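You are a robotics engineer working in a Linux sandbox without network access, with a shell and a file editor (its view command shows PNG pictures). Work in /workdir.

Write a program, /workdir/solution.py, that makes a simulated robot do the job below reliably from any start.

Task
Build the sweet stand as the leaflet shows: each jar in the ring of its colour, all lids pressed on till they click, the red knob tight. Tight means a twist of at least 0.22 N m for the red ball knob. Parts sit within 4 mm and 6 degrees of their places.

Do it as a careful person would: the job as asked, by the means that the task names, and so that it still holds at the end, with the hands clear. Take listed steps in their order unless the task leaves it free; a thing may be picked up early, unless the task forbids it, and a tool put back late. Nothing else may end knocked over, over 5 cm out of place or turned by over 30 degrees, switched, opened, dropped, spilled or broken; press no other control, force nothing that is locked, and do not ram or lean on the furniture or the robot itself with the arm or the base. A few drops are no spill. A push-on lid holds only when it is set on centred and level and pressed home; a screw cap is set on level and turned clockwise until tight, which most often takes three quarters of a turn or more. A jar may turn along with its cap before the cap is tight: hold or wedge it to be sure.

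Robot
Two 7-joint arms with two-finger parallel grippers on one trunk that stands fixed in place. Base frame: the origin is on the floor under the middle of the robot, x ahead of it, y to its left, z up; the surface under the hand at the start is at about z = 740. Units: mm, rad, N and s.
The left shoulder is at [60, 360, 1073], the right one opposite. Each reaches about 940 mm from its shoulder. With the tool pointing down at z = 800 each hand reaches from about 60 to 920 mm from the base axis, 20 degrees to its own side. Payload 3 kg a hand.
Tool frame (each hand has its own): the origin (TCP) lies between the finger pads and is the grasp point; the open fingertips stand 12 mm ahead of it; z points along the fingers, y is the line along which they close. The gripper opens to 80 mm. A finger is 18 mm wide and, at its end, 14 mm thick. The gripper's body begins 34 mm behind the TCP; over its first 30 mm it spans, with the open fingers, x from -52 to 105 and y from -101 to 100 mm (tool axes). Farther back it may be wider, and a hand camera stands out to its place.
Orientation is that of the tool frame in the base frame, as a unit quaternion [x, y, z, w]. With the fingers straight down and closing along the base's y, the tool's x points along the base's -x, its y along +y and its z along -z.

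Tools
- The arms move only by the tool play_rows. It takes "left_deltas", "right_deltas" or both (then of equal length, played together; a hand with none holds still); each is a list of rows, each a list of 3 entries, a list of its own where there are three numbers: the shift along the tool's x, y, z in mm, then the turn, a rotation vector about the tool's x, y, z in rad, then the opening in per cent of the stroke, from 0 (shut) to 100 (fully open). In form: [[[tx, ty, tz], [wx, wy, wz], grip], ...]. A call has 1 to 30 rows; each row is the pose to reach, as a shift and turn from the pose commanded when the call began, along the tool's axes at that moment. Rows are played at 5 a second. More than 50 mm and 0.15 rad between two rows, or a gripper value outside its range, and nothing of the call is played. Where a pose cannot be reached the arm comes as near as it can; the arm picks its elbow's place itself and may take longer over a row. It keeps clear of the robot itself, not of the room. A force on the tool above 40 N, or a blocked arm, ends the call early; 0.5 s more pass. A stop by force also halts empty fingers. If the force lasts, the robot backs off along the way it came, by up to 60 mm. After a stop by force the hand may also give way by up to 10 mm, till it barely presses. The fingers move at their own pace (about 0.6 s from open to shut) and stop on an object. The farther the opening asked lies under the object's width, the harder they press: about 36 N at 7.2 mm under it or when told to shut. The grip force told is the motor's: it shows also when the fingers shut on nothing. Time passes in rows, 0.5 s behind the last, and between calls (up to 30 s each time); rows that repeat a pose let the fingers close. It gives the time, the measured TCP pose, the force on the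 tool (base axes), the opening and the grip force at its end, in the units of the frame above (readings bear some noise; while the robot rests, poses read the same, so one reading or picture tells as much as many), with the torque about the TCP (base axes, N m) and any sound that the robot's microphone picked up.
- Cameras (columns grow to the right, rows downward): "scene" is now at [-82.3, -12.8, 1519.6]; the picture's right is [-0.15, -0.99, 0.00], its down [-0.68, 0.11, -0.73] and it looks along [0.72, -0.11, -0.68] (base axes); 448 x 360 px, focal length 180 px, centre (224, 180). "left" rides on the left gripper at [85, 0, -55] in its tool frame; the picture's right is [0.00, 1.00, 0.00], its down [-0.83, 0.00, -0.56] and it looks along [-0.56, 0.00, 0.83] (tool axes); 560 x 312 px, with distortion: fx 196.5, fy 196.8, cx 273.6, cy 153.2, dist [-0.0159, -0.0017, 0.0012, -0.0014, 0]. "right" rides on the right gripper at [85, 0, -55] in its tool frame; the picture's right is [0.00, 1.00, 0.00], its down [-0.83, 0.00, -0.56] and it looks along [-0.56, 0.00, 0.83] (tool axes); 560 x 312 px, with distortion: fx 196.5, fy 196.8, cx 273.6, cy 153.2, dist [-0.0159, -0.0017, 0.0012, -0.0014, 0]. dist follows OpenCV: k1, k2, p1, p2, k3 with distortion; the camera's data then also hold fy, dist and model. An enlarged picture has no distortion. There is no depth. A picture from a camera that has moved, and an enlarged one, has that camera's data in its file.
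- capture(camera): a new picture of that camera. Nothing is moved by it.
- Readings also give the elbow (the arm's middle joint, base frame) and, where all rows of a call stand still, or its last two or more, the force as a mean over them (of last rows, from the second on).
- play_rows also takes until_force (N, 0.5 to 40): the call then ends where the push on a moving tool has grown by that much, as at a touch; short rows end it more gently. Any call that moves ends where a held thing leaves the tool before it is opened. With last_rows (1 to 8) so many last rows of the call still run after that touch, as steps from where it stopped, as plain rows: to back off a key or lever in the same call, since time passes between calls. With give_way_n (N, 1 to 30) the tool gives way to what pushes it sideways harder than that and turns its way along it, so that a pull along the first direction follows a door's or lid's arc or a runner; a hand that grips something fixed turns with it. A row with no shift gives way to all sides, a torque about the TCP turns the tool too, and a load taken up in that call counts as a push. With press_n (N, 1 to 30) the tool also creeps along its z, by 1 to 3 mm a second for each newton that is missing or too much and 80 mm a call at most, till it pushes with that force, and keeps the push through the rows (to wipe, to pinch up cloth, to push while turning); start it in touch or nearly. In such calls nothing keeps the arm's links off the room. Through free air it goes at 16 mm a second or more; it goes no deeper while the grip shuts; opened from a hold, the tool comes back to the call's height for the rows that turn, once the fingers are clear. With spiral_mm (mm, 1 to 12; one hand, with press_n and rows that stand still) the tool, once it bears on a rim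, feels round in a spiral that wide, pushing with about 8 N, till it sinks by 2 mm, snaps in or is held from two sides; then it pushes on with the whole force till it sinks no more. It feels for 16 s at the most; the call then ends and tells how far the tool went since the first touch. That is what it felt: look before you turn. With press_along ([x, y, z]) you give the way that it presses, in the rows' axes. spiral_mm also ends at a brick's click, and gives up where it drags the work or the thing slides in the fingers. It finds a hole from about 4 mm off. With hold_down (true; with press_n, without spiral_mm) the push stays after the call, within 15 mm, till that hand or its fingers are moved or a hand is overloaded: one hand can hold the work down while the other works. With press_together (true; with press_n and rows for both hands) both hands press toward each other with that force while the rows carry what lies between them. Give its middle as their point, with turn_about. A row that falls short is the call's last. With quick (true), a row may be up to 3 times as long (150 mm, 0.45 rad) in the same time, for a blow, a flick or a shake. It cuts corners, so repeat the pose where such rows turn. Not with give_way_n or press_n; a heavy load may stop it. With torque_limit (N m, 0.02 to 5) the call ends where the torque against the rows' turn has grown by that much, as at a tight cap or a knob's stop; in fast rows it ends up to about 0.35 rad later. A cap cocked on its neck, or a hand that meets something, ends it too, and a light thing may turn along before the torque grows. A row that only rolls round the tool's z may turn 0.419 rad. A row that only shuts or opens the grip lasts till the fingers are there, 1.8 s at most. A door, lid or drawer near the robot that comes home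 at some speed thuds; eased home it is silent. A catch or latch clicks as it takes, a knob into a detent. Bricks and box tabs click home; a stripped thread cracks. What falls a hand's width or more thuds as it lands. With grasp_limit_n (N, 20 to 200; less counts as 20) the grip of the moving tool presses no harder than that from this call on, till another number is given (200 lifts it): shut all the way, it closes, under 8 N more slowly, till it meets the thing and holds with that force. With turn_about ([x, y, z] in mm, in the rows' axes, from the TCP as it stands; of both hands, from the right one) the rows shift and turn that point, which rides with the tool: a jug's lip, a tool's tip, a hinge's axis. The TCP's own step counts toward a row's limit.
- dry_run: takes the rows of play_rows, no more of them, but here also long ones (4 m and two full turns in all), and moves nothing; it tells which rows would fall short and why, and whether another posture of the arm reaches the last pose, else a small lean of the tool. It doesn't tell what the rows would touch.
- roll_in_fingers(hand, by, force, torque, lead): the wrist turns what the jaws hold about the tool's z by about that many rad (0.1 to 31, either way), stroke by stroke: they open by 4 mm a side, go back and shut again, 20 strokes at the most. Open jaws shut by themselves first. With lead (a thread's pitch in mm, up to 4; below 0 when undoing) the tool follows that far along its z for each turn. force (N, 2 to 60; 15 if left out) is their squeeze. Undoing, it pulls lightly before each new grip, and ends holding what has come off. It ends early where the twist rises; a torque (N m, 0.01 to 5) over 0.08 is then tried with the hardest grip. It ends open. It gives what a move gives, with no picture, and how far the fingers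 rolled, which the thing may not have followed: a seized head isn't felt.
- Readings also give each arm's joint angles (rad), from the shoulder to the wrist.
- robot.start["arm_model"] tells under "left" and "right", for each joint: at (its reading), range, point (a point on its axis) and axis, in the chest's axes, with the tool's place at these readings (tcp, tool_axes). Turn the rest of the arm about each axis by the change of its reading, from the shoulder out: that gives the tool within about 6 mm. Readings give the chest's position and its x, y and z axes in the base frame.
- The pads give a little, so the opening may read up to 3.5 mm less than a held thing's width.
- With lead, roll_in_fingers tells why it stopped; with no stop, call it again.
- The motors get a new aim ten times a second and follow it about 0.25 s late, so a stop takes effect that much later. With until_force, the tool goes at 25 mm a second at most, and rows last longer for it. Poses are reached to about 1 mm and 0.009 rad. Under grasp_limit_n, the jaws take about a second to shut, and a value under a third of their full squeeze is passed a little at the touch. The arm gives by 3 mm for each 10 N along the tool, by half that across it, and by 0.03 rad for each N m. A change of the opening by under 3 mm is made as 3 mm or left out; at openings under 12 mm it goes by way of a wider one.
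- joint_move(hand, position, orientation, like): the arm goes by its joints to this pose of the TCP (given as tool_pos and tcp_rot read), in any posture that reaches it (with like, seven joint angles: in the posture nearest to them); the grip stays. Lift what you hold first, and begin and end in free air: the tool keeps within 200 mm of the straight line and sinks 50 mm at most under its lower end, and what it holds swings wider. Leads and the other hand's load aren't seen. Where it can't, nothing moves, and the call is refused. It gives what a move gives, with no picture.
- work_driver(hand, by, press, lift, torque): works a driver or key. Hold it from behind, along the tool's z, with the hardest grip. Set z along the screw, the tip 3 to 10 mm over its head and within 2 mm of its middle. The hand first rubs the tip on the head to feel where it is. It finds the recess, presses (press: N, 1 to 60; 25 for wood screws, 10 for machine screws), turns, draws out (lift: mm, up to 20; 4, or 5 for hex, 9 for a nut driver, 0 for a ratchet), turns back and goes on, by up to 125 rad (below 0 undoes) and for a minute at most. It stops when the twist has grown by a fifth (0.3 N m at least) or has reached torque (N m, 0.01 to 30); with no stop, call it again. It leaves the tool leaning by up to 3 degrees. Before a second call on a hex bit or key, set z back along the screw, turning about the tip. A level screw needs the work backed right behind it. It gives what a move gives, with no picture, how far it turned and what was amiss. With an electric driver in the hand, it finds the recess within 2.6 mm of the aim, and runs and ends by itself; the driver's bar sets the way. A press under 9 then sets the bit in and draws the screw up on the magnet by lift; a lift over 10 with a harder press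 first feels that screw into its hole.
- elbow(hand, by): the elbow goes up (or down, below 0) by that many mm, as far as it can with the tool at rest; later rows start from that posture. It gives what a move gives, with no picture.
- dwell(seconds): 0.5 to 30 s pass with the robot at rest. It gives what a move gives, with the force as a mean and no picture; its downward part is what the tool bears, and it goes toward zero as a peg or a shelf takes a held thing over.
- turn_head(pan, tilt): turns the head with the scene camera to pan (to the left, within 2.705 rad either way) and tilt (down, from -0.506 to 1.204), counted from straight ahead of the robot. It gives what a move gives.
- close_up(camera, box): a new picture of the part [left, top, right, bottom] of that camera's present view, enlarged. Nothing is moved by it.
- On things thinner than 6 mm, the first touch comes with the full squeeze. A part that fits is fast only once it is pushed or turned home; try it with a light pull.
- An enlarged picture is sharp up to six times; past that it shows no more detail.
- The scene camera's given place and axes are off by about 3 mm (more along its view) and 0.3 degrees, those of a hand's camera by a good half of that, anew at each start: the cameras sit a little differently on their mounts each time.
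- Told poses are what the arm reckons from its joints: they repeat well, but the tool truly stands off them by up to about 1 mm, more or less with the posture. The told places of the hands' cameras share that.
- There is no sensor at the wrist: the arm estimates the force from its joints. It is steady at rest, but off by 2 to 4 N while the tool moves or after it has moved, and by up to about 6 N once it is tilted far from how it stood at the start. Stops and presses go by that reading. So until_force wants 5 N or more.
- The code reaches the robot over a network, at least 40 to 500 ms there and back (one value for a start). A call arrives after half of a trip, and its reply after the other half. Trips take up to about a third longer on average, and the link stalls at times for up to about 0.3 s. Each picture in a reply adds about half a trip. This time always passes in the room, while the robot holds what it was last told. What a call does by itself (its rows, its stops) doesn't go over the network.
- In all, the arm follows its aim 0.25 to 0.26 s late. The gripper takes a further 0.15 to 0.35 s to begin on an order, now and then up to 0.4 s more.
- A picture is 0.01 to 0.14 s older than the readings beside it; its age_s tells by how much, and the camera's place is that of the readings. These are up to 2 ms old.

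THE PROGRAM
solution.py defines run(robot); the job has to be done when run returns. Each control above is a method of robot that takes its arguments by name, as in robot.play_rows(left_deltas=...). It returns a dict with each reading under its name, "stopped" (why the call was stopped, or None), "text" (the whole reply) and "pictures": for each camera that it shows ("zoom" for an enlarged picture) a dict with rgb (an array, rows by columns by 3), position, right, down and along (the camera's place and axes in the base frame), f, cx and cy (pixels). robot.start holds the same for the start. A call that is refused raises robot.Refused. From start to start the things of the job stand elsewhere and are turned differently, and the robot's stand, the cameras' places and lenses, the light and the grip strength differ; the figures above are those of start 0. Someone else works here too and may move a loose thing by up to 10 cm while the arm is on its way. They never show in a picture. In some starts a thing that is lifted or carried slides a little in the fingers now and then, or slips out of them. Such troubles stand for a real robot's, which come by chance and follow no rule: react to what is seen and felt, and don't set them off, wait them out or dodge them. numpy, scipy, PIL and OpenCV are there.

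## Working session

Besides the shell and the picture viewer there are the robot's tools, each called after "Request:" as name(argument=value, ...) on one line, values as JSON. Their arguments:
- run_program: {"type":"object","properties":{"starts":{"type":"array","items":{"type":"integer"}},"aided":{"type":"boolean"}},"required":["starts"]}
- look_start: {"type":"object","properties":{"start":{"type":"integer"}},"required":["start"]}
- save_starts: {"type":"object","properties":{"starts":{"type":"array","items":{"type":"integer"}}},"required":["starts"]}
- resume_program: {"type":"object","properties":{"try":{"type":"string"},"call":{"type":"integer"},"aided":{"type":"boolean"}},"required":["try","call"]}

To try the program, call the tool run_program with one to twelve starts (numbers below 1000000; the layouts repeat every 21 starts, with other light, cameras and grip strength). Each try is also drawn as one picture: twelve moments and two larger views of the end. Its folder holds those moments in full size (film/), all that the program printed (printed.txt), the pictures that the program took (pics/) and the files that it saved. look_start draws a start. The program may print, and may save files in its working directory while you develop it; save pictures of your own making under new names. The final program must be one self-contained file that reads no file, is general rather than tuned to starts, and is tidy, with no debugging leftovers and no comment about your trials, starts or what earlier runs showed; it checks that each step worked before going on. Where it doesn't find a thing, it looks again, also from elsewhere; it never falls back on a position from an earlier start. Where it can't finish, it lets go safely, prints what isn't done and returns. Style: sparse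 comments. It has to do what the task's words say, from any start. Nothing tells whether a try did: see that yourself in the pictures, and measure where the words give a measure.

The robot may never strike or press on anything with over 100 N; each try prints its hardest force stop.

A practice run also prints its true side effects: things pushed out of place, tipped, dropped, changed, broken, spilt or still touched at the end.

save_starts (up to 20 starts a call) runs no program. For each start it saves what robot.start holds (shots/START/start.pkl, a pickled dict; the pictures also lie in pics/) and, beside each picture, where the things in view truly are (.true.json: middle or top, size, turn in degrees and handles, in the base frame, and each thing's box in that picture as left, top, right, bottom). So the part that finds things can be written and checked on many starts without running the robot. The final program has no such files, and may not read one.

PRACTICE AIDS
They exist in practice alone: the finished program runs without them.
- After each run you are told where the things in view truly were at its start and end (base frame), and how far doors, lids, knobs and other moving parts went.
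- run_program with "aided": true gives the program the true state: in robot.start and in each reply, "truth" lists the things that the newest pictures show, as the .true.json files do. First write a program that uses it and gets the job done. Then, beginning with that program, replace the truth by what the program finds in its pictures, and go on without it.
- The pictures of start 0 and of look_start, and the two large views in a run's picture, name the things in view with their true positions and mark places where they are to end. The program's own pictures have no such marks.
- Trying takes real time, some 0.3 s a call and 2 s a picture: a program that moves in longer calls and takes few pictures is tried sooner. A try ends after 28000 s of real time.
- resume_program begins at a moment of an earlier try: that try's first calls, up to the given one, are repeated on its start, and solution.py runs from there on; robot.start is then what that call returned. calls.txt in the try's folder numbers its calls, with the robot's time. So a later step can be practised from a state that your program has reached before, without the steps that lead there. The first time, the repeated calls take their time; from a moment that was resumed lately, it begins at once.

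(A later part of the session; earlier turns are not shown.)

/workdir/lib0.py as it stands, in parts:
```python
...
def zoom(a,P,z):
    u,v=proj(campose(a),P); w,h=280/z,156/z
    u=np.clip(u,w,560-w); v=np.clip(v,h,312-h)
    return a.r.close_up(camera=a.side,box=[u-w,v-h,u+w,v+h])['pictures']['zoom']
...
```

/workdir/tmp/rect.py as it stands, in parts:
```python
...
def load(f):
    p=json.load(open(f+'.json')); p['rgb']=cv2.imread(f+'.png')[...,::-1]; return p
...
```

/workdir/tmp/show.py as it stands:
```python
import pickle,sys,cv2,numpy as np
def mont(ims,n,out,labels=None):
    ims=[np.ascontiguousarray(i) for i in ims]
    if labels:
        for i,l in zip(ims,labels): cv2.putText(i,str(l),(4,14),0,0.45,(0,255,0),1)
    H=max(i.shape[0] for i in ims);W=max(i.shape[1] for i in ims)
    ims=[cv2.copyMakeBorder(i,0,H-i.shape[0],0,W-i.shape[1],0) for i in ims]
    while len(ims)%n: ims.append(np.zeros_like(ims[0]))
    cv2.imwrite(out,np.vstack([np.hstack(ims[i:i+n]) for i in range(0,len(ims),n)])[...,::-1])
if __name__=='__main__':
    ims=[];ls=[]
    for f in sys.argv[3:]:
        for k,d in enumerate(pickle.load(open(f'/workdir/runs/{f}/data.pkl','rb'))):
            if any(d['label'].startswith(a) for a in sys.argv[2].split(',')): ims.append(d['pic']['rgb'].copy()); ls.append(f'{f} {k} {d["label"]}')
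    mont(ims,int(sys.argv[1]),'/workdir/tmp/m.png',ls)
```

View /workdir/start0/pics/000_scene.png

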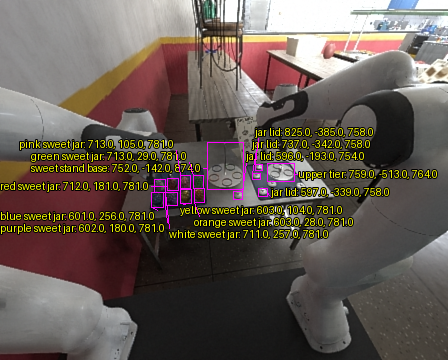

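```bash
cd /workdir && python3 - <<'E'
import sys; sys.path.insert(0,'tmp')
from show import mont
import cv2,glob
fs=[f'runs/008_start0/pics/{n}_right.png' for n in ('013','021','037','042','057','066')]+[f'runs/009_start0/pics/{n}_right.png' for n in ('190','195','200','235','239','276')]
mont([cv2.imread(f)[...,::-1].copy() for f in fs],3,'tmp/m.png',[f[5:] for f in fs])
E
```

```text
(no output)
```

View /workdir/tmp/m.png

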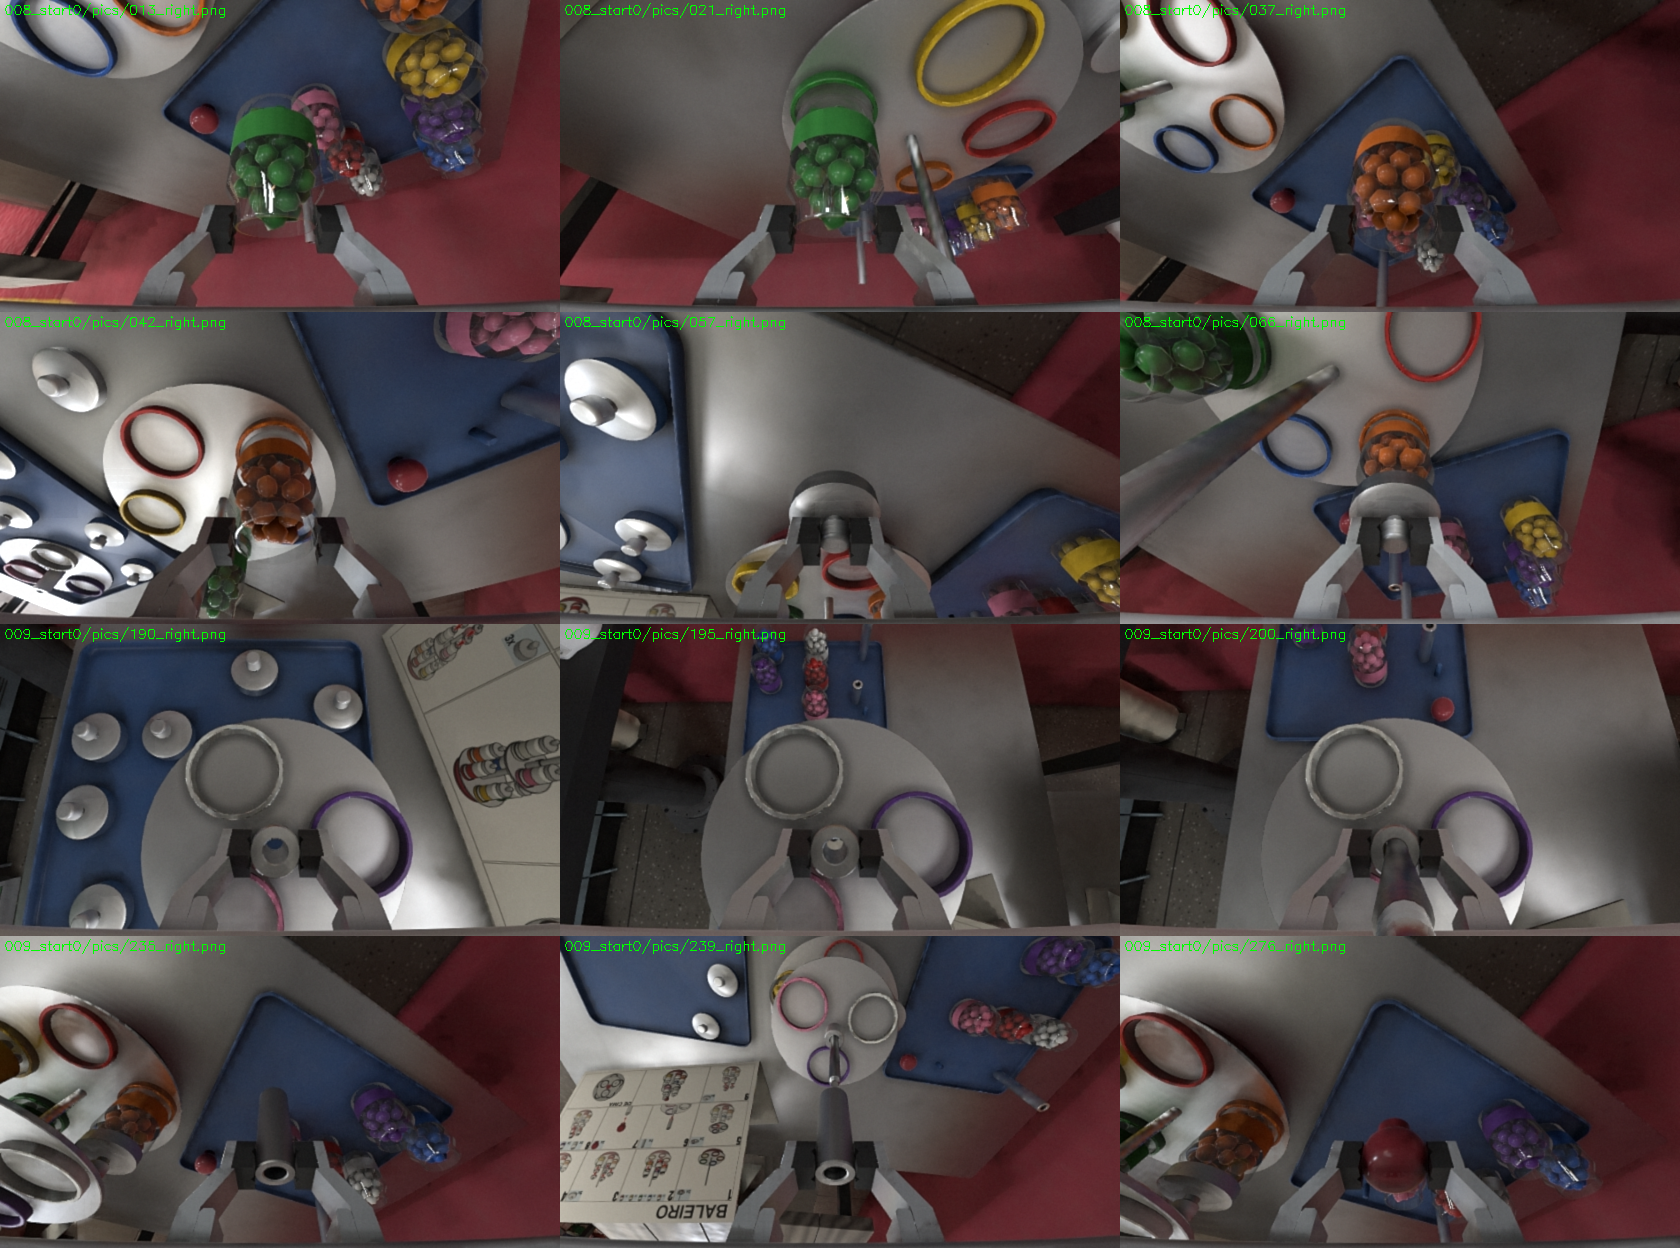

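```bash
cd /workdir && python3 - <<'E'
import pickle,json,cv2,glob
D=pickle.load(open('runs/010_start1/data.pkl','rb'))
for d in D[1:]:
    p=d['pic']; print(d['label'],p['rgb'].shape,round(p['f'],1),round(p['cx'],1),round(p['cy'],1), list(p.keys()) if d is D[1] else '')
for f in glob.glob('runs/00[89]*/pics/*zoom.json'):
    j=json.load(open(f)); print(f,cv2.imread(f.replace('json','png')).shape,j['f'],j['cx'],j['cy'])
print(D[0]['truth'][0])
E
cat runs/009_start0/calls.txt | sed -n 125,150p | cut -c1-200
python3 - <<'E'
import sys; sys.path.insert(0,'/workdir/tmp')
from show import mont
import cv2,glob
fs=['/workdir/runs/009_start0/pics/264_zoom.png','/workdir/runs/009_start0/pics/281_zoom.png','/workdir/runs/009_start0/pics/256_left.png','/workdir/runs/009_start0/pics/214_left.png','/workdir/runs/009_start0/pics/141_left.png','/workdir/runs/008_start0/pics/076_zoom.png']
mont([cv2.imread(f)[...,::-1].copy() for f in fs],2,'/workdir/tmp/m.png',[f[14:] for f in fs])
E
```

```text
open (312, 560, 3) 384.9 277.8 -5.4 ['position', 'right', 'down', 'along', 'f', 'cx', 'cy', 'age_s', 'rgb']
open (312, 560, 3) 384.9 277.8 -5.4 
shut (312, 560, 3) 680.0 277.6 -151.4 
shut (312, 560, 3) 680.0 277.6 -151.4 
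survey (312, 560, 3) 277.0 277.7 224.5 
survey (312, 560, 3) 277.0 277.7 224.5 
survey (312, 560, 3) 277.0 277.7 224.5 
survey (312, 560, 3) 277.0 277.7 224.5 
survey (312, 560, 3) 277.0 277.7 224.5 
survey (312, 560, 3) 277.0 277.7 224.5 
survey (312, 560, 3) 277.0 277.7 224.5 
survey (312, 560, 3) 277.0 277.7 224.5 
survey (312, 560, 3) 277.0 277.7 224.5 
base (312, 560, 3) 386.4 278.0 226.8 
base (312, 560, 3) 386.4 278.0 226.8 
base (312, 560, 3) 386.4 278.0 226.8 
base (312, 560, 3) 386.4 278.0 226.8 
base (312, 560, 3) 386.4 278.0 226.8 
runs/008_start0/pics/076_zoom.json (312, 560, 3) 543.8 261.4 148.4
runs/008_start0/pics/102_zoom.json (312, 560, 3) 543.8 261.4 148.4
runs/009_start0/pics/281_zoom.json (312, 560, 3) 543.8 261.1 64.6
runs/009_start0/pics/264_zoom.json (312, 560, 3) 543.8 261.4 148.4
{'name': 'sweet stand base', 'centre': [778.0, -209.0, 874.0], 'size': [224.0, 224.0, 269.0], 'yaw': -93.0, 'tilt': 0, 'foot_top_z': [740.0, 1009.0]}
125 231.0 s joint_move
126 234.6 s play_rows
127 236.5 s joint_move
128 238.4 s joint_move
129 239.2 s joint_move
130 243.8 s play_rows
131 245.1 s play_rows
132 247.1 s play_rows
133 247.1 s capture
134 249.8 s joint_move
135 251.6 s joint_move
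136 253.3 s joint_move
137 254.2 s joint_move
138 255.0 s joint_move
139 255.1 s capture
140 255.2 s capture
141 257.6 s play_rows
142 261.6 s play_rows
143 263.9 s play_rows
144 265.2 s play_rows
145 266.2 s play_rows
146 266.3 s capture
147 267.7 s play_rows
148 269.0 s play_rows
149 269.1 s capture
150 273.6 s play_rows
```

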